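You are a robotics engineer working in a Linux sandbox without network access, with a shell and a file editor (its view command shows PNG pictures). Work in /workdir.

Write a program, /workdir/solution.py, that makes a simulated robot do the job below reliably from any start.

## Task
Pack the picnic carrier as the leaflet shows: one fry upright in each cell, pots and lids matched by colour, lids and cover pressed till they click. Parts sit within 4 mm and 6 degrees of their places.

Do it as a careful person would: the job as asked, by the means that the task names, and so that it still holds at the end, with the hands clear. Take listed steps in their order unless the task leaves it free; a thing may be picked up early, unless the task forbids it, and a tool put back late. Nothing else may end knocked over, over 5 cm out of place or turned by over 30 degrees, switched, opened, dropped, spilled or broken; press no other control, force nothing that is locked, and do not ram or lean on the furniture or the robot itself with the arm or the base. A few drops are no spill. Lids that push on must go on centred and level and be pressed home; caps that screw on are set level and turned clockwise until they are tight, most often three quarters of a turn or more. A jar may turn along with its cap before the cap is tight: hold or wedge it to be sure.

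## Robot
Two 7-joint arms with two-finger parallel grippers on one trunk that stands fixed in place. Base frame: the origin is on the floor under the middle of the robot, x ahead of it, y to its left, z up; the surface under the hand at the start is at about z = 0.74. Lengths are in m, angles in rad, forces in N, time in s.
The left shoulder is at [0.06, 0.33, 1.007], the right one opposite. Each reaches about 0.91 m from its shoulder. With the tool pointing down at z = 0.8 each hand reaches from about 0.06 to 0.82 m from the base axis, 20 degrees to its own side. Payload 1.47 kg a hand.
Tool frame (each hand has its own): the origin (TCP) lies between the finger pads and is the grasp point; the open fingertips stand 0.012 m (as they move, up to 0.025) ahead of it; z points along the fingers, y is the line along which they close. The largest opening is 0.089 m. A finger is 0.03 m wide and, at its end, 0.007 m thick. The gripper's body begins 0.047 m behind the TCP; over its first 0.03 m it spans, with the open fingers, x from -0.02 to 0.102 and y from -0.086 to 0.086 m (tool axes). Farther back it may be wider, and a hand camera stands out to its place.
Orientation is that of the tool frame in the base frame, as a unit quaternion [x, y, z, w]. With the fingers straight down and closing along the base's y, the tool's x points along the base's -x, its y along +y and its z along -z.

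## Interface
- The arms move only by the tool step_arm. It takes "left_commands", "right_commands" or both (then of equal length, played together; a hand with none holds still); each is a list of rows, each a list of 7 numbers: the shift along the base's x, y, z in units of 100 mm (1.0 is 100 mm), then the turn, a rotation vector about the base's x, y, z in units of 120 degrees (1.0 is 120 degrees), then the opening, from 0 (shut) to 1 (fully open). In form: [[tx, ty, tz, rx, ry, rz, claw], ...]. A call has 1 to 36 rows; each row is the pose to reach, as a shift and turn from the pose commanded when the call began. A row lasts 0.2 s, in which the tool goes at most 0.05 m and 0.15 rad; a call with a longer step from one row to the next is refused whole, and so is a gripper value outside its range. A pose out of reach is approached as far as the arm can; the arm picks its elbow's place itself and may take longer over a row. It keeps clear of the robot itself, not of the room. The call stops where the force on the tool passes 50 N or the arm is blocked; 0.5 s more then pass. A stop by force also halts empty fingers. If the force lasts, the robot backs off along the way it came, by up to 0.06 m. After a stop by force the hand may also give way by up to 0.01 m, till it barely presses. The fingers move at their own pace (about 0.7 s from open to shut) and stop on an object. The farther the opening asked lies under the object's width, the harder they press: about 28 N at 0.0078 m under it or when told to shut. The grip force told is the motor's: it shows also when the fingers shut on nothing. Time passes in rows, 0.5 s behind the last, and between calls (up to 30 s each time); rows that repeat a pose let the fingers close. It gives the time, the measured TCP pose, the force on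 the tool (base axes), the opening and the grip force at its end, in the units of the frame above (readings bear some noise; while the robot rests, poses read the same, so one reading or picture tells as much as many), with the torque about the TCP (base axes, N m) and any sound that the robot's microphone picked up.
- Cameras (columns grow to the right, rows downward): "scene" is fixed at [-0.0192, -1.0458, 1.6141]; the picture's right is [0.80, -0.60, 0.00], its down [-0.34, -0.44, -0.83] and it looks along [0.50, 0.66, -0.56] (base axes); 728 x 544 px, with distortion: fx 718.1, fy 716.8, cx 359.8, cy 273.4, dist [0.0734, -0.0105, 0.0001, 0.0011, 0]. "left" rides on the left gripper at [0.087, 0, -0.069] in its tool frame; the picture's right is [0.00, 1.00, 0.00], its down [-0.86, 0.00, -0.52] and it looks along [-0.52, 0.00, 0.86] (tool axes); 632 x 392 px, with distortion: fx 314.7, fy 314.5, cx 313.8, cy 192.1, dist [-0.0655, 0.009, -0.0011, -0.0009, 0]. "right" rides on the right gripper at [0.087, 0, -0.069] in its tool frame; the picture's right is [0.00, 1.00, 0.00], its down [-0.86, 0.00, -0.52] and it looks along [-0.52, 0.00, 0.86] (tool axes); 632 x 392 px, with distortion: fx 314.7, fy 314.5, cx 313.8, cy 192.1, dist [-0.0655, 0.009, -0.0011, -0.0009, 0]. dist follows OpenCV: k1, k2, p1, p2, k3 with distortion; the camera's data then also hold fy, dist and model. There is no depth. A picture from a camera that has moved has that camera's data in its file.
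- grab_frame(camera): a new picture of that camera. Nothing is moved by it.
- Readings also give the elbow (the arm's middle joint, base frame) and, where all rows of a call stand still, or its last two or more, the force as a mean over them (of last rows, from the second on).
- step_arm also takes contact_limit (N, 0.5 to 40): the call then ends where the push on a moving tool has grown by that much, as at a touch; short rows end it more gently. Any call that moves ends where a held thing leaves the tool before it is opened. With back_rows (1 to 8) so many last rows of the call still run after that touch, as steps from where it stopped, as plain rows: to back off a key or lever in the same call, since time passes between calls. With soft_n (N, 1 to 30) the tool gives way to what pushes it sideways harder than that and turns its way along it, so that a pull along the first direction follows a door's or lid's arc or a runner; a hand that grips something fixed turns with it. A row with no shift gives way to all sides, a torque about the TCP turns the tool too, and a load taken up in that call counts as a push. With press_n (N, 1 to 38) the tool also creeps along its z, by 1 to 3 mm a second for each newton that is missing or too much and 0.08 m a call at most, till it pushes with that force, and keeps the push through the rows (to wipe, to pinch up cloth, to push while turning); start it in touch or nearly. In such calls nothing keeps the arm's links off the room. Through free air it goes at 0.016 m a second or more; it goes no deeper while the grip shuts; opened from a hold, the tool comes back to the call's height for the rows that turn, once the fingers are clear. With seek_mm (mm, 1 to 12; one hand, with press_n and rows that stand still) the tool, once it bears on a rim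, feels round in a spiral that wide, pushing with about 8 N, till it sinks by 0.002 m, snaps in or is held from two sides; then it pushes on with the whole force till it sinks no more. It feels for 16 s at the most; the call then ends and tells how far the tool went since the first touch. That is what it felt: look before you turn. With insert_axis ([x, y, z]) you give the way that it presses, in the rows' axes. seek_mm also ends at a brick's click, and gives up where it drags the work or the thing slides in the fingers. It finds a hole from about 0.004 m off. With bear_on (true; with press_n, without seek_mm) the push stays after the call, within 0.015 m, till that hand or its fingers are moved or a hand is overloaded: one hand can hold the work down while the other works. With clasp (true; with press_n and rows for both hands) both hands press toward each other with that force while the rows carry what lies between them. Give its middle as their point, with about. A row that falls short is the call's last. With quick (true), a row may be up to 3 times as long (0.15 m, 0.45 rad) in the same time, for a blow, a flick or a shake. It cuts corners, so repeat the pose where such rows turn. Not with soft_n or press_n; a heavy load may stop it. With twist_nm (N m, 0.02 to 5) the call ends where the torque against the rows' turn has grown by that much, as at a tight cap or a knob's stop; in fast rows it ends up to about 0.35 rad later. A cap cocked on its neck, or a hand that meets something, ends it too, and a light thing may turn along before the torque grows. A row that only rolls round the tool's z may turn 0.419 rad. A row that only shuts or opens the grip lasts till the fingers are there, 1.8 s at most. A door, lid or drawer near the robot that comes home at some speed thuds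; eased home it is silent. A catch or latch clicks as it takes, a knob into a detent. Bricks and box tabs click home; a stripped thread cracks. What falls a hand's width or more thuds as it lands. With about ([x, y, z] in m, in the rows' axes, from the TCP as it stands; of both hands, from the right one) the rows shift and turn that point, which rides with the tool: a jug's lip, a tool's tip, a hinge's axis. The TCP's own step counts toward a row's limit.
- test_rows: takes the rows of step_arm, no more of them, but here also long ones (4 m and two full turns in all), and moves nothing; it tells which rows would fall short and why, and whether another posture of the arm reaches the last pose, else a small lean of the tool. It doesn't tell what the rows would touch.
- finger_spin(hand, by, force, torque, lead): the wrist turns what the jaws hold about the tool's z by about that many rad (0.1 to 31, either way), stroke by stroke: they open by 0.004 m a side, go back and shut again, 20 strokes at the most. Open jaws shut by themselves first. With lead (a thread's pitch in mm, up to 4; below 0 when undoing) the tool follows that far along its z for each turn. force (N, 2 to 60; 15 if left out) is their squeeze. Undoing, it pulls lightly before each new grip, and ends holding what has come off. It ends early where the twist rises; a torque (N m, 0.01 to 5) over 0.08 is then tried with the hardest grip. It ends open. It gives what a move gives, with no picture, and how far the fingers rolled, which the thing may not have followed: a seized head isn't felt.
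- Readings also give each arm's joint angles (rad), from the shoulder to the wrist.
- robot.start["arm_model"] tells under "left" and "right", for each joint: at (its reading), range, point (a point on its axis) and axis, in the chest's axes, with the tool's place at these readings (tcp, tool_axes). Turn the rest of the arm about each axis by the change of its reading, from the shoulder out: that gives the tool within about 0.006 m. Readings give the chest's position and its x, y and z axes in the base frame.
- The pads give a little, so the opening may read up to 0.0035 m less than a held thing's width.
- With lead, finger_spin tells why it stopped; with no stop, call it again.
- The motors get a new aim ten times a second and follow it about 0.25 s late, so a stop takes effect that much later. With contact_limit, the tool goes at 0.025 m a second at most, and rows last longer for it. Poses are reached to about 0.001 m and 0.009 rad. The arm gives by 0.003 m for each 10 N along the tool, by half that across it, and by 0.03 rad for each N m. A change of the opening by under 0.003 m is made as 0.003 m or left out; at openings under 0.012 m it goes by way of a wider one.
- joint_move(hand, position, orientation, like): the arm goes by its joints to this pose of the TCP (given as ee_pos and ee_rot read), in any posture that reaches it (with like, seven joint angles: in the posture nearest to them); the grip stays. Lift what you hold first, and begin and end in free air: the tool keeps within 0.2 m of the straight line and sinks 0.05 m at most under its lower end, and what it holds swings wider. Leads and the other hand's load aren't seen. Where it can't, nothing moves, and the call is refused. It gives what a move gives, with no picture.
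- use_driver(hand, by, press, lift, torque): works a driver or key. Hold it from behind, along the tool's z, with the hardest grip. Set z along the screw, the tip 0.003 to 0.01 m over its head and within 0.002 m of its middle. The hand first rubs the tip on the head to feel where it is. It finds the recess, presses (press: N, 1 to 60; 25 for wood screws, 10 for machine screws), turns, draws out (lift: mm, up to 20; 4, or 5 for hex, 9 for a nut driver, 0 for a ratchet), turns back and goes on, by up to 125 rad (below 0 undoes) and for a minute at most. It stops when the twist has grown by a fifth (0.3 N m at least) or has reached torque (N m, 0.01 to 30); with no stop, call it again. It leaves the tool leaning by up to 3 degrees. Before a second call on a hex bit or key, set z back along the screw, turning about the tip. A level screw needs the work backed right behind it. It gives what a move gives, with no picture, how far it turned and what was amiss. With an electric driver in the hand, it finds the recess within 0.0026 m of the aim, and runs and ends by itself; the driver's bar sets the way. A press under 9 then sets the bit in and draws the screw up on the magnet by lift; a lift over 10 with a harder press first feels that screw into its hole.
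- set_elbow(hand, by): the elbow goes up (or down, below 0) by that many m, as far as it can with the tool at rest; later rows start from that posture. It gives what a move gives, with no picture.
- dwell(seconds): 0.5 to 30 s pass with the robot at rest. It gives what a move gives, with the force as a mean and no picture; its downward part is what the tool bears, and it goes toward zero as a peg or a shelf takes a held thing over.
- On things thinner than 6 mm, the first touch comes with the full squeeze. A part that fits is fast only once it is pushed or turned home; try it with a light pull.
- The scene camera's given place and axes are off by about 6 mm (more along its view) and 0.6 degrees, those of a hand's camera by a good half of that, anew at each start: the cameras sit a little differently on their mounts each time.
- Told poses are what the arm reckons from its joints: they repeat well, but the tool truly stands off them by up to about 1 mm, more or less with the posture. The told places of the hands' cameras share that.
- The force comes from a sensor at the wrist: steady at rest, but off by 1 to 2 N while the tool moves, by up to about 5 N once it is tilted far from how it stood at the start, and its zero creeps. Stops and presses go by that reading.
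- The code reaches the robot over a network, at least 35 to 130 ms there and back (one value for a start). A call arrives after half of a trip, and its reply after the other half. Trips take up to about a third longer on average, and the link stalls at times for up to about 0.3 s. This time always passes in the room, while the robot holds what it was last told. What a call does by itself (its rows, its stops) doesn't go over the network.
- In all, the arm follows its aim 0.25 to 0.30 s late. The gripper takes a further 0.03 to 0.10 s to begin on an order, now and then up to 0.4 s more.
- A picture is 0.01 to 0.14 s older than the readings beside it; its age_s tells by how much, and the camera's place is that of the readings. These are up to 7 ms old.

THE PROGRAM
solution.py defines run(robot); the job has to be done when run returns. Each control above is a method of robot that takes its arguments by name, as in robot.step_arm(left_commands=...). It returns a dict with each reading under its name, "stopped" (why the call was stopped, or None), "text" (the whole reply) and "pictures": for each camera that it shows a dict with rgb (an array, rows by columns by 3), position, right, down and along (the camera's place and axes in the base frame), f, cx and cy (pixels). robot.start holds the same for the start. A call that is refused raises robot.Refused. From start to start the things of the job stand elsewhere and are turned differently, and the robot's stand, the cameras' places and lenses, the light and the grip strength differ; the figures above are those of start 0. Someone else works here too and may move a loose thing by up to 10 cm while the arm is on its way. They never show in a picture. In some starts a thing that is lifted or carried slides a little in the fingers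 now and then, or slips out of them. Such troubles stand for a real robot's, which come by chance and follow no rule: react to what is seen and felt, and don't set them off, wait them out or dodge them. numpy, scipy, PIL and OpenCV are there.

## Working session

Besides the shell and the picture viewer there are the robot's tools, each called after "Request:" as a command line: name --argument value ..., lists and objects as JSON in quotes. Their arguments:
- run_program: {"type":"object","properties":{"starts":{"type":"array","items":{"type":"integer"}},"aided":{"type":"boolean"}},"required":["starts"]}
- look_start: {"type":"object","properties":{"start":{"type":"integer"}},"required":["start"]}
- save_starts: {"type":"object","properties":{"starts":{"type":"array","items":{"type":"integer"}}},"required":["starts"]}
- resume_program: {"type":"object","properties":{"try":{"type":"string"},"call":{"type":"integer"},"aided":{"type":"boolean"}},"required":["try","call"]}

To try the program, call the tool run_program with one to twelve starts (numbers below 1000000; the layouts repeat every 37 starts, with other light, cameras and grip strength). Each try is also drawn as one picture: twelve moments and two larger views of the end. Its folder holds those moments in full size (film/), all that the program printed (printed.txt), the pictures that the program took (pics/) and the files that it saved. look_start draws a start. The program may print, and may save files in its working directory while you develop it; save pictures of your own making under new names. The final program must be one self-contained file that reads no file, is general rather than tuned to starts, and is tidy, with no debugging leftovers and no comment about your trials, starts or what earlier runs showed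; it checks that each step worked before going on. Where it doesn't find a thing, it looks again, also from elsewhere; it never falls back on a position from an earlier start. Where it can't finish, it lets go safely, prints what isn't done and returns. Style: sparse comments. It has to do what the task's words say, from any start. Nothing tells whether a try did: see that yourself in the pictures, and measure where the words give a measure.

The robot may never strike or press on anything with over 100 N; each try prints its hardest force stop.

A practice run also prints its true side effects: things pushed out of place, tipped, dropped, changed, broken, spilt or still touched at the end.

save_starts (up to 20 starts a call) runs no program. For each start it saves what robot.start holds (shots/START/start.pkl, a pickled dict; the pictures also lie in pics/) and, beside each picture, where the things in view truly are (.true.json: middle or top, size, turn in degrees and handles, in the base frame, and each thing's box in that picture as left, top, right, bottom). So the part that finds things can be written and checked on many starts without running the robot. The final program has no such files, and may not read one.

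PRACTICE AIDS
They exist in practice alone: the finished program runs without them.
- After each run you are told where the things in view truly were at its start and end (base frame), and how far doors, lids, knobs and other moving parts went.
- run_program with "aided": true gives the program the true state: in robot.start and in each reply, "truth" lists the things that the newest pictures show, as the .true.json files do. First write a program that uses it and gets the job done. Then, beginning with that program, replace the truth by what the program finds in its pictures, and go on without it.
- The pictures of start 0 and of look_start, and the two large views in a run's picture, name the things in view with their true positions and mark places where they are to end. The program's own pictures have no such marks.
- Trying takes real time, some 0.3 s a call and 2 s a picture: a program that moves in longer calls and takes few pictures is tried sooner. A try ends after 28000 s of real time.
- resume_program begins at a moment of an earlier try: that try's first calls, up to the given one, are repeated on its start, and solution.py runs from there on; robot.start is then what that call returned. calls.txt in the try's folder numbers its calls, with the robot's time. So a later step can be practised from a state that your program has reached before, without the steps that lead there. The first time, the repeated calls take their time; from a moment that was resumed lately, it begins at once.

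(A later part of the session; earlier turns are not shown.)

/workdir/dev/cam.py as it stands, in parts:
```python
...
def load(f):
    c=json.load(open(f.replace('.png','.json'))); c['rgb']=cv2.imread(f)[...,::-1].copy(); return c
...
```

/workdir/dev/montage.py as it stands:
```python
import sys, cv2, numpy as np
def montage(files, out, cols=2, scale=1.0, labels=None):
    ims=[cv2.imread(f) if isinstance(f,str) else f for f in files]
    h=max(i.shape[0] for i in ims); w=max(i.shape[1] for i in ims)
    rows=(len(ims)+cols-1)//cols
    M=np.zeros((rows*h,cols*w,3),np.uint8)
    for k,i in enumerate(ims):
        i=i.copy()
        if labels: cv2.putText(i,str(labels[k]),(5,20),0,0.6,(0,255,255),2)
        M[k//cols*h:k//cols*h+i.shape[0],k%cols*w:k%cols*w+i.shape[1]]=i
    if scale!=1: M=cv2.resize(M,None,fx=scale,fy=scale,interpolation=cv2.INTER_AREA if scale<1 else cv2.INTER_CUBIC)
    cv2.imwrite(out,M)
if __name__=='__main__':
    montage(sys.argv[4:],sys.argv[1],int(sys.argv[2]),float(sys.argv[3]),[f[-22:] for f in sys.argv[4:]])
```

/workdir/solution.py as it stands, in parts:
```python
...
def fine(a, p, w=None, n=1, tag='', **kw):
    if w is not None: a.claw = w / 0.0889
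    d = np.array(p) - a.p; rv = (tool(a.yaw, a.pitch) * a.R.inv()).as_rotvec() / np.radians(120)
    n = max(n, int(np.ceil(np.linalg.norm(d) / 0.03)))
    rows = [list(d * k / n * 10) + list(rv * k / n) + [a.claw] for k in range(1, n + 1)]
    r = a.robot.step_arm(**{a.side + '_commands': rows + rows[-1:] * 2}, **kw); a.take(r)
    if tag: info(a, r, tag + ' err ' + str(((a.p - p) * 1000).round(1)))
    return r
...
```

View /workdir/tmp/m.png

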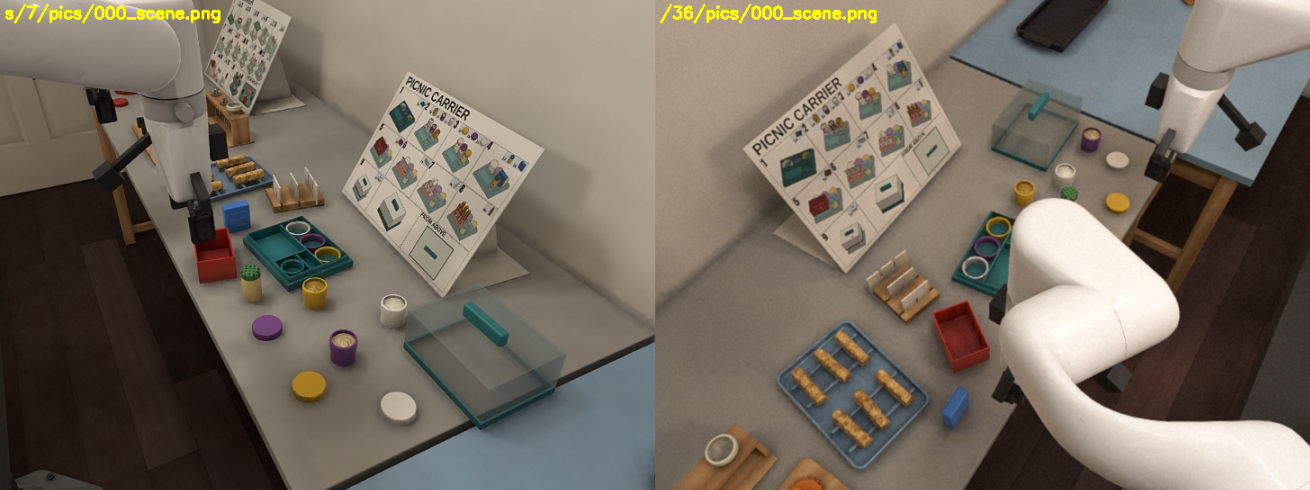

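```bash
mkdir -p /workdir/src; cd /workdir; cat > dev/arm1.py <<'E'
import numpy as np, cv2, pickle, time
from scipy.spatial.transform import Rotation

DOWN = np.diag([-1.0, 1.0, -1.0])
SPAN = 88.9
def rot(vec): return Rotation.from_rotvec(vec).as_matrix()
def rotvec(R): return Rotation.from_matrix(R).as_rotvec()
def pose(x=0.0, y=0.0, z=0.0, yaw=0.0, pitch=0.0, roll=0.0):
    T = np.eye(4)
    T[:3, :3] = Rotation.from_euler("ZYX", [yaw, pitch, roll], degrees=True).as_matrix()
    T[:3, 3] = x, y, z
    return T
def tool(x, y, z, yaw, lean=0.0, side=0.0):
    return pose(x, y, z, yaw, -lean, side) @ pose(pitch=180)
def split(R):
    axis = np.cross([0, 0, -1], R[:, 2]); n = np.linalg.norm(axis)
    swing = axis / max(n, 1e-9) * np.arctan2(n, -R[2, 2])
    flat = rot(-swing) @ R @ DOWN
    return swing, np.arctan2(flat[1, 0], flat[0, 0])
def tipz(w): return np.interp(w, [0, 22, 49, 70, 89], [24.5, 25, 23, 18.5, 12])
PICS = []
class Arm:
    def __init__(s, robot, side):
        s.robot, s.side, s.sign = robot, side, 1 if side == "left" else -1
        s.open = SPAN; s.read(robot.start); s.yaw = split(s.T[:3, :3])[1]
    def read(s, r):
        s.r = r; s.T = np.eye(4)
        s.T[:3, :3] = Rotation.from_quat(r[s.side + "_ee_rot"]).as_matrix()
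        s.T[:3, 3] = np.array(r[s.side + "_ee_pos"]) * 1000
    def unwind(s, T):
        yaw = split(T[:3, :3])[1]; az = np.arctan2(T[1, 3] - 330 * s.sign, T[0, 3] - 60)
        return az + s.sign * ((s.sign * (yaw - az) + 0.1) % (2 * np.pi) - 0.1)
    def path(s, goals, step=45):
        T0, y0 = s.T, s.yaw; out = []
        for T in goals:
            s0, s1, y1 = split(T0[:3, :3])[0], split(T[:3, :3])[0], s.unwind(T)
            n = int(max(np.linalg.norm(T[:3, 3] - T0[:3, 3]) / step, (abs(y1 - y0) + np.linalg.norm(s1 - s0)) / 0.14)) + 1
            for k in np.arange(1, n + 1) / n:
                M = T0 + (T - T0) * k
                M[:3, :3] = rot(s0 + (s1 - s0) * k) @ rot([0, 0, y0 + (y1 - y0) * k]) @ DOWN
                out.append(M)
            T0, y0 = T, y1
        return out
    def rows(s, poses):
        return [[*((T[:3, 3] - s.T[:3, 3]) / 100), *(rotvec(T[:3, :3] @ s.T[:3, :3].T) / np.radians(120)), s.open / SPAN] for T in poses]
    def go(s, *goals, opening=None, step=45, settle=0, tag='', **kw):
        if opening is not None: s.open = opening
        while True:
            P = s.path(goals, step); last = len(P) <= 20
            P = P[:20]
            t = time.time()
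            r = s.robot.step_arm(**{s.side + "_commands": s.rows(P + P[-1:] * (settle if last else 0))}, **kw); s.read(r)
            y = split(s.T[:3, :3])[1]; y0 = s.yaw
            for T in P:
                yy = split(T[:3, :3])[1]; y0 += (yy - y0 + np.pi) % (2 * np.pi) - np.pi
            s.yaw = y0 + (y - y0 + np.pi) % (2 * np.pi) - np.pi
            e = np.linalg.norm(s.T[:3, 3] - P[-1][:3, 3])
            if e > 4 and not kw: print('SHORT', s.side, round(e, 1), r['stopped'], r[s.side + '_joint angles'])
            if last or r['stopped'] or e > 4: break
        if tag: s.info(tag + ' err ' + str((s.T[:3, 3] - goals[-1][:3, 3]).round(1)))
        return r
    def info(s, tag):
        r = s.r; d = s.side
        extra = [l for l in r['text'].split('\n') if not l.startswith(('left', 'right', 'chest', 'clock'))]
        print(tag, 'p', s.T[:3, 3].round(1), 'F', r[d + '_wrist_force'], 'T', r[d + '_wrist_torque'], 'open', r[d + '_opening'], r[d + '_gripper_force'], 'q', r[d + '_joint angles'], extra)
    def grip(s, w, tag=''):
        s.open = w
        s.read(s.robot.step_arm(**{s.side + "_commands": [[0] * 6 + [w / SPAN]] * 2}))
        if tag: s.info(tag)
    def snap(s, tag=''):
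        g = s.robot.grab_frame(camera=s.side)
        c = dict(g['pictures'][s.side]); c.update(T=s.T.copy(), tag=tag, side=s.side, truth=g.get('truth'), opening=s.r[s.side + '_opening'] * 1000, q=s.r[s.side + '_joint angles'])
        PICS.append(c); return c
def up(T, d): return pose(z=d) @ T
E
cp dev/arm1.py solution.py; cat >> solution.py <<'E'
def show(c, names): print('   truth', [(t['name'], t['centre'], t['yaw'], t['tilt']) for t in c['truth'] if any(n in t['name'] for n in names)])
def run(robot):
    L, R = Arm(robot, 'left'), Arm(robot, 'right')
    b = [t for t in robot.start['truth'] if t['name'] == 'carrier base'][0]
    if b['centre'][0] > 0.68:
        R.go(tool(380, -400, 1080, -40))
        for rows in ([[1, 0, 0, 0, 0, 0, 1], [4, 0, -2, 0, 0, 0, 1]], [[0.5, 0, 0, 0, 0, 0, 1]], [[0, 0, 0, 0, 0, -1, 1]], [[0, -7, 0, 0, 0, 0, 1]]):
            t = robot.test_rows(left_commands=rows); print({k: v for k, v in t.items() if k != 'pictures'})
        for name, (x, y), lean in (('long', (825, 96), 21),):
            T = tool(x, y, 740 + 48, 80, 0, -lean)
            if T[0, 2] < 0: T = tool(x, y, 740 + 48, 80, 0, lean)
            T = T @ pose(z=-24.5)
            print(T.round(2))
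            L.go(tool(600, 200, 950, 80), T @ pose(z=-60), opening=26, settle=2, tag='pre'); L.snap('pre')
            L.go(T, step=10, settle=2, contact_limit=4, tag='at'); L.snap('at')
            for w in (12, 6, 0):
                L.grip(w, 'grip %d' % w); show(L.snap('grip'), ['divider'])
            for k in range(4):
                L.go(up(T, 4 + 4 * k), step=2, tag='lift'); show(L.snap('lift'), ['divider'])
            L.go(up(T, 60)); show(L.snap('up'), ['divider'])
            L.go(tool(700, 100, 880, 80)); show(L.snap('up'), ['divider'])
            L.go(tool(550, 150, 860, 80)); L.grip(30); L.go(tool(550, 150, 950, 80)); show(L.snap('dropped'), ['divider'])
        T = tool(786, 103, 740 + 10, 80, 0, -25)
        if T[0, 2] < 0: T = tool(786, 103, 740 + 10, 80, 0, 25)
        L.go(up(pose(-50, 9) @ T @ pose(z=-24.5), 100), opening=0)
        L.go(pose(-95, 17) @ T @ pose(z=-24.5), settle=2, tag='before rack'); L.snap('rack')
        L.go(pose(-50, 9) @ T @ pose(z=-24.5), step=5, contact_limit=6, tag='push rack'); L.snap('rack')
        L.go(up(L.T, 100)); show(L.snap('rack'), ['divider'])
    else:
        L.go(tool(380, 400, 1080, 40))
        B = pose(651.5, 18, 741.3, 89.5)
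        T = B @ tool(0, 37.7, 16.5 + 22, -180)
        R.go(tool(600, -100, 950, -90.5), up(T, 60), opening=75, tag='pre'); R.snap('pre')
        R.go(T, step=10, settle=2, contact_limit=4, tag='at'); R.grip(40, 'grip'); R.snap('grip')
        R.go(up(T, 15), settle=2, tag='lift'); show(R.snap('lift'), ['base'])
        B2 = pose(590, -5, 741.3, 89.5); T2 = B2 @ np.linalg.inv(B) @ T
        R.go(up(T2, 15), step=15, settle=2); R.go(up(T2, -2), step=3, contact_limit=4, tag='down'); R.grip(72); R.go(up(T2, 80)); show(R.snap('moved'), ['base'])
        C = pose(751.22, -367.64, 741.3, -62.06); G = tool(0, 0, 86 + 24.5, 0)
        R.go(tool(600, -300, 950, -62), up(C @ G, 40), opening=40); R.go(C @ G, step=10, contact_limit=4, settle=2, tag='at cover'); R.grip(0, 'grip'); R.snap('cover')
        T = B2 @ pose(z=16, yaw=180) @ G
        R.go(up(C @ G, 40), tool(680, -330, 950, -70), up(T, 80), up(T, 40), settle=2, tag='hover'); R.snap('cover hover')
        R.go(up(T, 18), settle=2, tag='hover'); R.snap('cover hover')
        R.go(up(T, -2), step=3, contact_limit=3, tag='down'); R.snap('cover down')
        R.grip(30); R.go(up(T, 40)); R.snap('cover set'); R.grip(0)
        R.go(up(T, 15), step=3, contact_limit=3, tag='touch')
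        for f in (6, 10, 14, 18, 22, 26, 30, 34):
            R.read(robot.step_arm(right_commands=[[0] * 7] * 6, press_n=f, soft_n=2)); R.info('press %d' % f)
            if 'heard' in R.r['text']: break
        R.go(up(T, 80)); show(R.snap('done'), ['base', 'cover'])
    pickle.dump(PICS, open('exp.pkl', 'wb'))
E
```

```text
(no output)
```

Request:
run_program --starts '[0,7]' --aided true

```text
start 0: the program ran to its end; ended at 59 s after 38 calls; force stops 0; side effects: none; picture: runs/010_start0/film.png
truly, at the start (base frame, m): carrier base middle [0.651, 0.017, 0.754], turned 90.0 degrees; mayonnaise pot middle [0.499, -0.277, 0.761], turned -90.0 degrees; horseradish pot middle [0.567, -0.292, 0.761], turned -140.0 degrees; mustard pot middle [0.537, -0.12, 0.761], turned -112.0 degrees; ice pack middle [0.475, 0.304, 0.771], turned 134.0 degrees; parmesan shaker middle [0.659, -0.137, 0.773], turned 143.0 degrees; fry holder middle [0.492, 0.139, 0.765], turned 144.0 degrees; long divider middle [0.728, 0.172, 0.771], turned -104.0 degrees; short divider middle [0.69, 0.182, 0.771], turned -104.0 degrees; short divider middle [0.651, 0.191, 0.771], turned -104.0 degrees; zucchini fry middle [0.6, 0.409, 0.762], turned -72.0 degrees; zucchini fry middle [0.611, 0.369, 0.762], turned -79.0 degrees; zucchini fry middle [0.623, 0.32, 0.762], turned -73.0 degrees; zucchini fry middle [0.704, 0.44, 0.762], turned -77.0 degrees; zucchini fry middle [0.716, 0.391, 0.762], turned -71.0 degrees; zucchini fry middle [0.727, 0.349, 0.762], turned -75.0 degrees
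truly, at the end (base frame, m): carrier base middle [0.585, -0.008, 0.754], turned 89.0 degrees; mayonnaise pot middle [0.499, -0.277, 0.761], turned -90.0 degrees; horseradish pot middle [0.567, -0.292, 0.761], turned -140.0 degrees; mustard pot middle [0.537, -0.12, 0.761], turned -112.0 degrees; ice pack middle [0.475, 0.304, 0.771], turned 134.0 degrees; parmesan shaker middle [0.659, -0.137, 0.773], turned 143.0 degrees; fry holder middle [0.492, 0.139, 0.765], turned 143.0 degrees; long divider middle [0.728, 0.172, 0.771], turned -104.0 degrees; short divider middle [0.69, 0.182, 0.771], turned -104.0 degrees; short divider middle [0.651, 0.191, 0.771], turned -104.0 degrees; zucchini fry middle [0.6, 0.409, 0.762], turned -72.0 degrees; zucchini fry middle [0.611, 0.369, 0.762], turned -79.0 degrees; zucchini fry middle [0.623, 0.32, 0.762], turned -73.0 degrees; zucchini fry middle [0.704, 0.44, 0.762], turned -77.0 degrees; zucchini fry middle [0.716, 0.391, 0.762], turned -71.0 degrees; zucchini fry middle [0.727, 0.349, 0.762], turned -75.0 degrees
.2] T [0.0, -0.04, 0.0] open 0.0402 0.0 q [0.157, 0.988, -0.431, 0.948, 0.37, 1.278, -2.262] []
grip p [ 750.9 -368.9  850.3] F [-0.2, 0.1, -0.2] T [-0.08, -0.06, -0.02] open 0.016 28.2 q [0.157, 0.986, -0.431, 0.946, 0.37, 1.279, -2.262] []
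hover err [-0.1  0.1  0.3] p [589.9  -4.9 908.1] F [0.0, 0.0, -2.3] T [0.0, 0.0, 0.0] open 0.016 28.0 q [0.915, 0.62, -0.499, 1.424, 0.305, 1.173, -1.189] []
hover err [ 0.3 -0.5 -0.6] p [590.3  -5.5 885.2] F [-0.3, 0.1, -2.0] T [0.0, -0.05, -0.01] open 0.016 27.6 q [0.911, 0.641, -0.487, 1.459, 0.314, 1.119, -1.189] []
down err [0.9 0.5 2.1] p [590.9  -4.5 867.9] F [0.4, -0.2, -1.5] T [0.01, -0.04, 0.0] open 0.016 27.5 q [0.925, 0.672, -0.506, 1.468, 0.344, 1.093, -1.206] ["stopped in row 7 (right hand): the force on the tool changed by as much as was asked; the commanded pose now lies on the row's line, as far along as the tool got"]
touch err [0.5 0.1 5. ] p [590.5  -4.9 887.8] F [-0.5, 0.0, 0.5] T [-0.02, -0.07, 0.0] open 0.0 21.8 q [0.915, 0.642, -0.496, 1.449, 0.321, 1.129, -1.194] ['heard: snap', "stopped in row 9 (right hand): the force on the tool changed by as much as was asked; the commanded pose now lies on the row's line, as far along as the tool got"]
press 6 p [590.5  -4.9 887.8] F [-1.2, 0.2, 5.5] T [-0.08, -0.02, -0.03] open 0.0 21.3 q [0.915, 0.639, -0.496, 1.456, 0.321, 1.124, -1.192] []
press 10 p [590.5  -4.9 887.7] F [0.1, 0.5, 8.4] T [-0.04, -0.03, 0.0] open 0.0 22.3 q [0.916, 0.639, -0.496, 1.457, 0.316, 1.121, -1.189] []
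press 14 p [590.5  -4.9 887.7] F [-2.9, -1.2, 14.3] T [-0.05, 0.03, 0.01] open 0.0 21.6 q [0.916, 0.639, -0.494, 1.457, 0.316, 1.119, -1.189] []
press 18 p [590.5  -4.8 887.7] F [-1.9, -1.2, 17.6] T [-0.05, 0.03, 0.01] open 0.0 22.6 q [0.915, 0.641, -0.492, 1.456, 0.316, 1.121, -1.189] []
press 22 p [590.5  -4.8 887.7] F [-2.1, -0.7, 21.3] T [-0.1, 0.0, 0.01] open 0.0 22.0 q [0.915, 0.637, -0.492, 1.459, 0.314, 1.117, -1.189] []
press 26 p [590.6  -4.8 887.6] F [-3.3, -0.8, 26.5] T [-0.04, 0.03, -0.01] open 0.0 22.1 q [0.915, 0.639, -0.49, 1.457, 0.314, 1.119, -1.189] []
press 30 p [590.5  -4.8 887.6] F [-2.0, -0.8, 29.9] T [-0.06, 0.03, 0.0] open 0.0 22.4 q [0.916, 0.635, -0.492, 1.463, 0.312, 1.11, -1.187] []
press 34 p [590.4  -4.8 887.6] F [0.2, 0.4, 32.7] T [-0.1, 0.0, 0.0] open 0.0 22.0 q [0.92, 0.63, -0.492, 1.473, 0.309, 1.1, -1.185] []
SHORT right 29.7 None [0.894, 0.609, -0.478, 1.395, 0.281, 1.246, -1.176]
   truth [('carrier base', [0.585, -0.008, 0.754], 89.0, 0)]

start 7: the program ran to its end; ended at 36 s after 38 calls; force stops 0; side effects: none; picture: runs/010_start7/film.png
truly, at the start (base frame, m): carrier base middle [0.698, -0.093, 0.754], turned -85.0 degrees; mayonnaise pot middle [0.761, -0.34, 0.761], turned -102.0 degrees; horseradish pot middle [0.645, -0.376, 0.761], turned -102.0 degrees; mustard pot middle [0.665, -0.239, 0.761], turned -139.0 degrees; ice pack middle [0.627, 0.048, 0.771], turned -2.0 degrees; parmesan shaker middle [0.573, -0.174, 0.773], turned -28.0 degrees; fry holder middle [0.545, -0.052, 0.765], turned -102.0 degrees; long divider middle [0.825, 0.096, 0.771], turned -100.0 degrees; short divider middle [0.786, 0.103, 0.771], turned -100.0 degrees; short divider middle [0.746, 0.11, 0.771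], turned -100.0 degrees; zucchini fry middle [0.605, 0.298, 0.762], turned -82.0 degrees; zucchini fry middle [0.609, 0.257, 0.762], turned -89.0 degrees; zucchini fry middle [0.613, 0.207, 0.762], turned -83.0 degrees; zucchini fry middle [0.712, 0.311, 0.762], turned -87.0 degrees; zucchini fry middle [0.717, 0.261, 0.762], turned -81.0 degrees; zucchini fry middle [0.72, 0.218, 0.762], turned -85.0 degrees
truly, at the end (base frame, m): carrier base middle [0.698, -0.093, 0.754], turned -85.0 degrees; mayonnaise pot middle [0.761, -0.34, 0.761], turned -102.0 degrees; horseradish pot middle [0.645, -0.376, 0.761], turned -102.0 degrees; mustard pot middle [0.665, -0.239, 0.761], turned -139.0 degrees; ice pack middle [0.627, 0.048, 0.771], turned -2.0 degrees; parmesan shaker middle [0.573, -0.174, 0.773], turned -28.0 degrees; fry holder middle [0.545, -0.052, 0.765], turned -102.0 degrees; long divider middle [0.521, 0.139, 0.741], turned -90.0 degrees; short divider middle [0.802, 0.101, 0.771], turned -100.0 degrees; short divider middle [0.761, 0.108, 0.771], turned -100.0 degrees; zucchini fry middle [0.605, 0.298, 0.762], turned -82.0 degrees; zucchini fry middle [0.609, 0.257, 0.762], turned -89.0 degrees; zucchini fry middle [0.613, 0.207, 0.762], turned -83.0 degrees; zucchini fry middle [0.712, 0.311, 0.762], turned -87.0 degrees; zucchini fry middle [0.717, 0.261, 0.762], turned -81.0 degrees; zucchini fry middle [0.72, 0.218, 0.762], turned -85.0 degrees
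.522] []
   truth [('long divider', [0.825, 0.096, 0.771], -100.0, 5), ('short divider', [0.788, 0.103, 0.771], -100.0, 0), ('short divider', [0.748, 0.11, 0.771], -100.0, 0)]
lift err [ 0.4 -0.6 -0.1] p [816.8  96.9 814.8] F [0.1, 0.2, 0.4] T [0.02, 0.22, -0.04] open 0.0043 26.3 q [0.424, 1.148, -0.251, 0.843, 0.222, 0.808, -1.508] []
   truth [('long divider', [0.826, 0.095, 0.775], -100.0, 8), ('short divider', [0.789, 0.101, 0.774], -100.0, 3), ('short divider', [0.749, 0.108, 0.772], -100.0, 3)]
lift err [-0.4  0.1  0.4] p [816.   97.6 819.3] F [-0.4, -0.3, -0.1] T [-0.06, 0.14, 0.02] open 0.004 25.7 q [0.421, 1.14, -0.248, 0.843, 0.222, 0.819, -1.51] []
   truth [('long divider', [0.827, 0.095, 0.78], -100.0, 11), ('short divider', [0.788, 0.102, 0.776], -100.0, 7), ('short divider', [0.749, 0.109, 0.772], -100.0, 7)]
lift err [-0.1 -0.1 -0.5] p [816.3  97.4 822.4] F [-0.4, -0.1, 0.2] T [-0.01, 0.15, 0.0] open 0.004 25.2 q [0.421, 1.14, -0.248, 0.833, 0.22, 0.829, -1.508] []
   truth [('long divider', [0.828, 0.095, 0.783], -100.0, 13), ('short divider', [0.789, 0.102, 0.778], -100.0, 11), ('short divider', [0.75, 0.108, 0.773], -100.0, 12)]
lift err [ 0.1  0.4 -0.5] p [816.5  97.9 826.4] F [0.3, 0.2, -0.2] T [-0.07, 0.06, 0.0] open 0.0033 25.0 q [0.426, 1.122, -0.251, 0.859, 0.216, 0.812, -1.508] []
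   truth [('long divider', [0.829, 0.095, 0.788], -100.0, 15), ('short divider', [0.791, 0.102, 0.781], -100.0, 15), ('short divider', [0.752, 0.109, 0.774], -100.0, 15)]
   truth [('long divider', [0.831, 0.094, 0.831], -100.0, 20), ('short divider', [0.802, 0.101, 0.771], -100.0, 5), ('short divider', [0.761, 0.108, 0.771], -100.0, 0)]
   truth [('long divider', [0.701, 0.1, 0.84], -100.0, 1), ('short divider', [0.802, 0.101, 0.771], -100.0, 5), ('short divider', [0.761, 0.108, 0.771], -100.0, 0)]
   truth [('long divider', [0.521, 0.139, 0.741], -90.0, 90), ('short divider', [0.802, 0.101, 0.771], -100.0, 5), ('short divider', [0.761, 0.108, 0.771], -100.0, 0)]
before rack err [-1.   0.1 -1.6] p [679.8 121.9 770.6] F [0.1, 0.3, -0.2] T [-0.05, 0.01, -0.02] open 0.0 22.4 q [0.572, 0.698, -0.234, 1.862, 0.25, 0.171, -1.559] []
push rack err [ 0.2 -0.1 -0.5] p [726.  113.7 771.7] F [0.1, -0.3, -0.1] T [0.04, 0.02, 0.03] open 0.0 21.8 q [0.527, 0.817, -0.227, 1.634, 0.23, 0.281, -1.546] []
   truth [('long divider', [0.521, 0.139, 0.741], -90.0, 90), ('short divider', [0.802, 0.101, 0.771], -100.0, 5), ('short divider', [0.761, 0.108, 0.771], -100.0, 0)]
```

```bash
ls /workdir/runs
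```

```text
003_start4
004_start0
005_start0
006_start0
007_start0
008_start0
009_start0
010_start0
010_start7
```

```bash
cd /workdir; head -12 runs/010_start0/printed.txt | cut -c1-330; head -16 runs/010_start7/printed.txt | cut -c1-900; cat > dev/showpk.py <<'E'
import sys,pickle; sys.path.insert(0,'/workdir/dev')
from montage import montage
P=pickle.load(open(sys.argv[1],'rb')); idx=[int(i) for i in sys.argv[4:]] or range(len(P))
montage([P[i]['rgb'][...,::-1].copy() for i in idx],'/workdir/tmp/m.png',int(sys.argv[2]),float(sys.argv[3]),['%d %s'%(i,P[i].get('tag','')) for i in idx])
E
python dev/showpk.py runs/010_start0/exp.pkl 3 0.7 1 2 3 4 5 6 7 8 9
```

```text
pre err [-0.4 -0.1 -0.5] p [613.4  18.2 839.3] F [-0.1, -0.1, -0.2] T [0.01, -0.04, 0.01] open 0.0749 0.0 q [0.838, 0.805, -0.414, 1.304, 0.332, 1.1, -1.171] []
at err [ 0.1 -0.3  0.3] p [613.9  18.  780.1] F [0.0, -0.2, 0.1] T [0.03, 0.0, 0.0] open 0.0749 0.0 q [0.841, 0.89, -0.408, 1.335, 0.38, 0.99, -1.199] []
grip p [613.8  18.1 780.9] F [-0.8, 0.4, 0.9] T [-0.13, -0.24, -0.11] open 0.0581 27.7 q [0.84, 0.894, -0.408, 1.326, 0.377, 1.0, -1.197] []
lift err [-0.4  0.5 -1. ] p [613.4  18.8 793.8] F [-0.2, 0.4, -4.3] T [-0.05, 0.13, 0.0] open 0.0581 28.0 q [0.841, 0.871, -0.41, 1.328, 0.367, 1.018, -1.192] []
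   truth [('carrier base', [0.651, 0.017, 0.767], 89.0, 0)]
down err [ 1.  -0.2 13.6] p [553.3  -4.9 791.4] F [0.4, 0.2, 0.1] T [-0.01, 0.01, 0.05] open 0.0402 0.0 q [0.937, 0.661, -0.421, 1.702, 0.337, 0.848, -1.192] ["stopped in row 4 (right hand): the force on the tool changed by as much as was asked; the commanded pose now lies on the row's line, as far along as the tool got"]
   truth [('carrier base', [0.592, -0.004, 0.754], 89.0, 0)]
at cover err [-0.4 -1.4 -1.9] p [ 750.8 -369.   849.9] F [-0.3, 0.0, -0.2] T [0.0, -0.04, 0.0] open 0.0402 0.0 q [0.157, 0.988, -0.431, 0.948, 0.37, 1.278, -2.262] []
grip p [ 750.9 -368.9  850.3] F [-0.2, 0.1, -0.2] T [-0.08, -0.06, -0.02] open 0.016 28.2 q [0.157, 0.986, -0.431, 0.946, 0.37, 1.279, -2.262] []
hover err [-0.1  0.1  0.3] p [589.9  -4.9 908.1] F [0.0, 0.0, -2.3] T [0.0, 0.0, 0.0] open 0.016 28.0 q [0.915, 0.62, -0.499, 1.424, 0.305, 1.173, -1.189] []
hover err [ 0.3 -0.5 -0.6] p [590.3  -5.5 885.2] F [-0.3, 0.1, -2.0] T [0.0, -0.05, -0.01] open 0.016 27.6 q [0.911, 0.641, -0.487, 1.459, 0.314, 1.119, -1.189] []
down err [0.9 0.5 2.1] p [590.9  -4.5 867.9] F [0.4, -0.2, -1.5] T [0.01, -0.04, 0.0] open 0.016 27.5 q [0.925, 0.672, -0.506, 1.468, 0.344, 1.093, -1.206] ["stopped in row 7 (right hand): the force on the tool changed by as much as was asked; the commanded pose now lies on the row's line, as far along as the tool got"]
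{'stopped': None, 'text': 'left hand would fall short: row 2 (row 2: the arm is stretched; short by 0.084 m and 0.0 rad; no clear posture reaches the last pose from here; it does with the tool turned by [0.0, -0.524, 0.0] rad about the base axes)', 'left hand would fall short': 'row 2 (row 2: the arm is stretched; short by 0.084 m and 0.0 rad; no clear posture reaches the last pose from here; it does with the tool turned by [0.0, -0.524, 0.0] rad about the base axes)', 'truth': [{'name': 'carrier base', 'centre': [0.698, -0.093, 0.754], 'size': [0.182, 0.144, 0.028], 'yaw': -85.0, 'tilt': 0, 'foot_top_z': [0.74, 0.768]}, {'name': 'mayonnaise pot', 'centre': [0.761, -0.34, 0.761], 'size': [0.044, 0.044, 0.042], 'yaw': -102.0, 'tilt': 0, 'foot_top_z': [0.74, 0.782]}, {'name': 'horseradish pot', 'centre': [0.645, -0.376, 0.761], 'size': [0.044, 0.044, 0.042], 'yaw': -102.0, 'tilt': 0, 'foot
{'stopped': None, 'text': 'every row is in reach', 'every row is in reach': '', 'truth': [{'name': 'carrier base', 'centre': [0.698, -0.093, 0.754], 'size': [0.182, 0.144, 0.028], 'yaw': -85.0, 'tilt': 0, 'foot_top_z': [0.74, 0.768]}, {'name': 'mayonnaise pot', 'centre': [0.761, -0.34, 0.761], 'size': [0.044, 0.044, 0.042], 'yaw': -102.0, 'tilt': 0, 'foot_top_z': [0.74, 0.782]}, {'name': 'horseradish pot', 'centre': [0.645, -0.376, 0.761], 'size': [0.044, 0.044, 0.042], 'yaw': -102.0, 'tilt': 0, 'foot_top_z': [0.74, 0.782]}, {'name': 'mustard pot', 'centre': [0.665, -0.239, 0.761], 'size': [0.044, 0.044, 0.042], 'yaw': -139.0, 'tilt': 0, 'foot_top_z': [0.74, 0.782]}, {'name': 'ice pack', 'centre': [0.627, 0.048, 0.771], 'size': [0.054, 0.02, 0.062], 'yaw': -2.0, 'tilt': 0, 'foot_top_z': [0.74, 0.802]}, {'name': 'parmesan shaker', 'centre': [0.573, -0.174, 0.773], 'size': [0.034, 0.034, 0
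{'stopped': None, 'text': 'left hand would fall short: row 1 (row 1: joint 7 at its end (1 is at the shoulder); short by 0.0 m and 0.646 rad; another posture of the arm reaches the last pose)', 'left hand would fall short': 'row 1 (row 1: joint 7 at its end (1 is at the shoulder); short by 0.0 m and 0.646 rad; another posture of the arm reaches the last pose)', 'truth': [{'name': 'carrier base', 'centre': [0.698, -0.093, 0.754], 'size': [0.182, 0.144, 0.028], 'yaw': -85.0, 'tilt': 0, 'foot_top_z': [0.74, 0.768]}, {'name': 'mayonnaise pot', 'centre': [0.761, -0.34, 0.761], 'size': [0.044, 0.044, 0.042], 'yaw': -102.0, 'tilt': 0, 'foot_top_z': [0.74, 0.782]}, {'name': 'horseradish pot', 'centre': [0.645, -0.376, 0.761], 'size': [0.044, 0.044, 0.042], 'yaw': -102.0, 'tilt': 0, 'foot_top_z': [0.74, 0.782]}, {'name': 'mustard pot', 'centre': [0.665, -0.239, 0.761], 'size': [0.044, 0.044, 0.04
{'stopped': None, 'text': 'left hand would fall short: row 1 (row 1: the arm is stretched; short by 0.291 m and 0.0 rad; no clear posture reaches the last pose from here)', 'left hand would fall short': 'row 1 (row 1: the arm is stretched; short by 0.291 m and 0.0 rad; no clear posture reaches the last pose from here)', 'truth': [{'name': 'carrier base', 'centre': [0.698, -0.093, 0.754], 'size': [0.182, 0.144, 0.028], 'yaw': -85.0, 'tilt': 0, 'foot_top_z': [0.74, 0.768]}, {'name': 'mayonnaise pot', 'centre': [0.761, -0.34, 0.761], 'size': [0.044, 0.044, 0.042], 'yaw': -102.0, 'tilt': 0, 'foot_top_z': [0.74, 0.782]}, {'name': 'horseradish pot', 'centre': [0.645, -0.376, 0.761], 'size': [0.044, 0.044, 0.042], 'yaw': -102.0, 'tilt': 0, 'foot_top_z': [0.74, 0.782]}, {'name': 'mustard pot', 'centre': [0.665, -0.239, 0.761], 'size': [0.044, 0.044, 0.042], 'yaw': -139.0, 'tilt': 0, 'foot_top_z'
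[[-1.7000e-01 -9.2000e-01  3.5000e-01  8.1635e+02]
 [-9.8000e-01  1.6000e-01 -6.0000e-02  9.7520e+01]
 [-0.0000e+00 -3.6000e-01 -9.3000e-01  8.1087e+02]
 [ 0.0000e+00  0.0000e+00  0.0000e+00  1.0000e+00]]
pre err [-0.3 -0.3  0.7] p [794.9 101.  867.6] F [0.0, -0.3, -0.1] T [0.04, 0.01, 0.02] open 0.0257 0.1 q [0.471, 0.953, -0.279, 1.051, 0.225, 0.803, -1.522] []
at err [ 0.4  0.5 -0.4] p [816.8  98.  810.5] F [0.5, 0.2, 0.0] T [-0.04, 0.07, -0.01] open 0.0257 0.0 q [0.417, 1.152, -0.243, 0.845, 0.229, 0.799, -1.522] []
grip 12 p [816.7  98.  810.4] F [0.4, 0.2, 0.1] T [-0.03, 0.07, -0.01] open 0.0116 0.0 q [0.417, 1.152, -0.243, 0.845, 0.229, 0.799, -1.522] []
   truth [('long divider', [0.825, 0.096, 0.771], -100.0, 0), ('short divider', [0.786, 0.103, 0.771], -100.0, 0), ('short divider', [0.746, 0.11, 0.771], -100.0, 0)]
grip 6 p [816.7  98.  810.4] F [0.3, 0.2, 0.2] T [-0.03, 0.08, 0.0] open 0.0053 1.1 q [0.417, 1.152, -0.243, 0.845, 0.229, 0.799, -1.522] []
   truth [('long divider', [0.824, 0.096, 0.771], -100.0, 2), ('short divider', [0.786, 0.103, 0.771], -100.0, 0), ('short divider', [0.746, 0.11, 0.771], -100.0, 0)]
grip 0 p [816.4  98.  810.7] F [0.5, 0.1, 0.9] T [-0.02, 0.19, -0.01] open 0.005 26.1 q [0.415, 1.155, -0.243, 0.838, 0.229, 0.808, -1.522] []
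   truth [('long divider', [0.825, 0.096, 0.771], -100.0, 5), ('short divider', [0.788, 0.103, 0.771], -100.0, 0), ('short divider', [0.748, 0.11, 0.771], -100.0, 0)]
```

View /workdir/tmp/m.png

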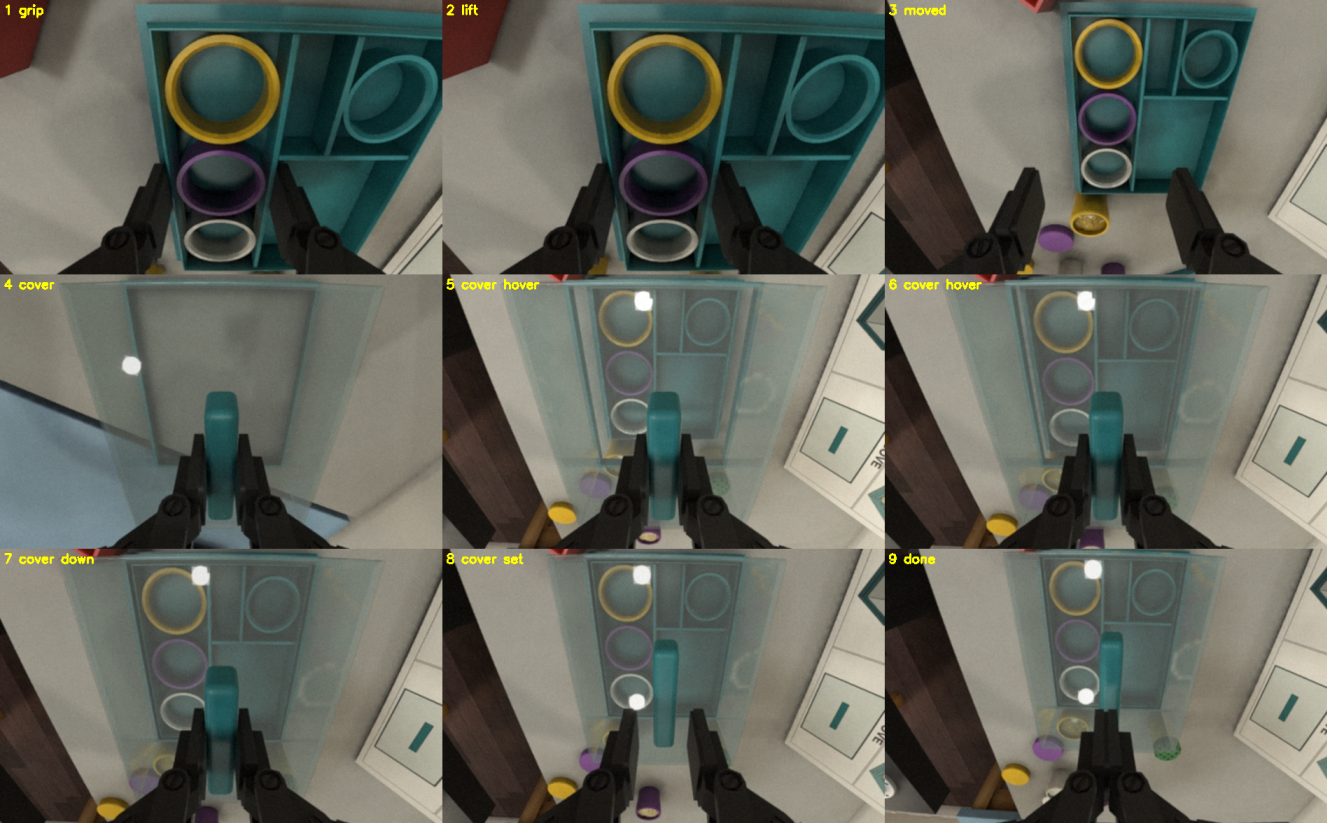

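```bash
cd /workdir; df -h . | tail -1
cp dev/arm1.py solution.py; cat >> solution.py <<'E'
CAMP = np.array([87, 0, -69.]); CAMA = np.array([-0.517, 0, 0.856])
def slack(sign, T):
    z = T[:3, 2]; d = T[:3, 3] - 246.7 * z - [60, 330 * sign, 1007]; a = d @ z
    return 648.8 - np.hypot(a, np.linalg.norm(d - a * z) - 76)
def aim(P, yaw, lean, d):
    T = tool(0, 0, 0, yaw, lean); T[:3, 3] = P - T[:3, :3] @ (CAMA * d + CAMP); return T
def run(robot):
    L, R = Arm(robot, 'left'), Arm(robot, 'right')
    R.go(tool(330, -400, 1080, -60)); L.go(tool(330, 400, 1080, 60))
    B = None
    for a in (L, R):
        s = a.sign
        for x, y in ((450, 370), (680, 330), (680, 20), (450, 50)):
            a.go(aim(np.array([x, y * s, 740]), 180, -31, 400), settle=1); c = a.snap('survey')
            for t in c['truth']:
                if t['name'] == 'carrier base': B = np.array(t['centre']) * 1000
        az = np.degrees(np.arctan2(B[1] - 330 * s, B[0] - 60)); u = np.array([np.cos(np.radians(az)), np.sin(np.radians(az)), 0])
        for yaw, lean in ((290, 0), (180, -15), (90, 0), (25, 0)):
            T = aim(B, az + s * yaw, lean, 270)
            while slack(s, T) < 25: T[:3, 3] -= 5 * u
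            a.go(T, settle=2); a.snap('cal')
        a.go(tool(330, 400 * s, 1080, 60 * s))
    for c in PICS: del c['rgb']
    pickle.dump(PICS, open('exp.pkl', 'wb'))
E
```

```text
/dev/vda        252G  1.8G   80G   3% /
```

Request:
run_program --starts '[18]' --aided true

```text
start 18: the program ran to its end; ended at 63 s after 36 calls; force stops 0; side effects: none; picture: runs/011_start18/film.png
truly, at the start (base frame, m): carrier base middle [0.733, -0.097, 0.754], turned 161.0 degrees; mayonnaise pot middle [0.728, -0.336, 0.761], turned 10.0 degrees; horseradish pot middle [0.579, -0.514, 0.761], turned -106.0 degrees; mustard pot middle [0.665, -0.248, 0.761], turned -74.0 degrees; ice pack middle [0.528, 0.075, 0.771], turned 123.0 degrees; parmesan shaker middle [0.546, -0.149, 0.773], turned -78.0 degrees; fry holder middle [0.534, -0.048, 0.765], turned -101.0 degrees; long divider middle [0.775, 0.12, 0.771], turned -71.0 degrees; short divider middle [0.737, 0.106, 0.771], turned -71.0 degrees; short divider middle [0.699, 0.093, 0.771], turned -71.0 degrees; zucchini fry middle [0.618, 0.324, 0.762], turned -88.0 degrees; zucchini fry middle [0.618, 0.282, 0.762], turned -95.0 degrees; zucchini fry middle [0.617, 0.232, 0.762], turned -89.0 degrees; zucchini fry middle [0.726, 0.326, 0.762], turned -93.0 degrees; zucchini fry middle [0.725, 0.276, 0.762], turned -87.0 degrees; zucchini fry middle [0.725, 0.232, 0.762], turned -91.0 degrees
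truly, at the end (base frame, m): carrier base middle [0.733, -0.097, 0.754], turned 161.0 degrees; mayonnaise pot middle [0.728, -0.336, 0.761], turned 10.0 degrees; horseradish pot middle [0.579, -0.514, 0.761], turned -106.0 degrees; mustard pot middle [0.665, -0.248, 0.761], turned -74.0 degrees; ice pack middle [0.528, 0.075, 0.771], turned 123.0 degrees; parmesan shaker middle [0.546, -0.149, 0.773], turned -78.0 degrees; fry holder middle [0.534, -0.048, 0.765], turned -101.0 degrees; long divider middle [0.775, 0.12, 0.771], turned -71.0 degrees; short divider middle [0.737, 0.106, 0.771], turned -71.0 degrees; short divider middle [0.699, 0.093, 0.771], turned -71.0 degrees; zucchini fry middle [0.618, 0.324, 0.762], turned -88.0 degrees; zucchini fry middle [0.618, 0.282, 0.762], turned -95.0 degrees; zucchini fry middle [0.617, 0.232, 0.762], turned -89.0 degrees; zucchini fry middle [0.726, 0.326, 0.762], turned -93.0 degrees; zucchini fry middle [0.725, 0.276, 0.762], turned -87.0 degrees; zucchini fry middle [0.725, 0.232, 0.762], turned -91.0 degrees
```

```bash
cd /workdir; cat runs/011_start18/printed.txt; python dev/montage.py tmp/m.png 4 0.58 $(ls runs/011_start18/pics/*.png | grep -v 000_)
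```

```text
(no output)
```

View /workdir/tmp/m.png

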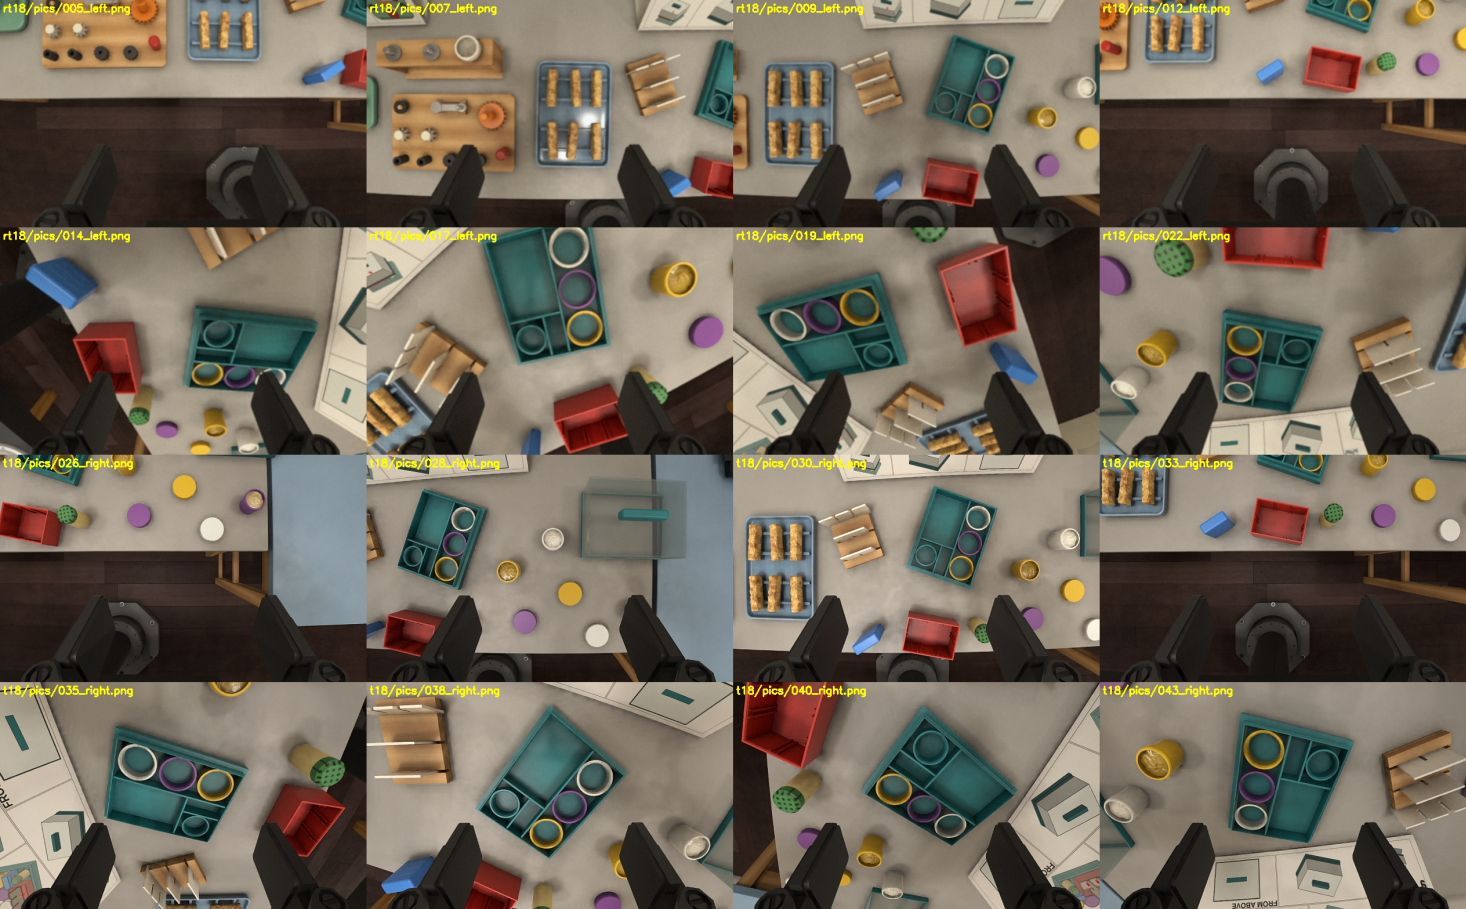

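```bash
cd /workdir; sed -i 's/((450, 370), (680, 330), (680, 20), (450, 50))/((540, 380), (720, 350), (720, 40), (540, 70))/' solution.py; cp solution.py dev/collect.py
```

```text
(no output)
```

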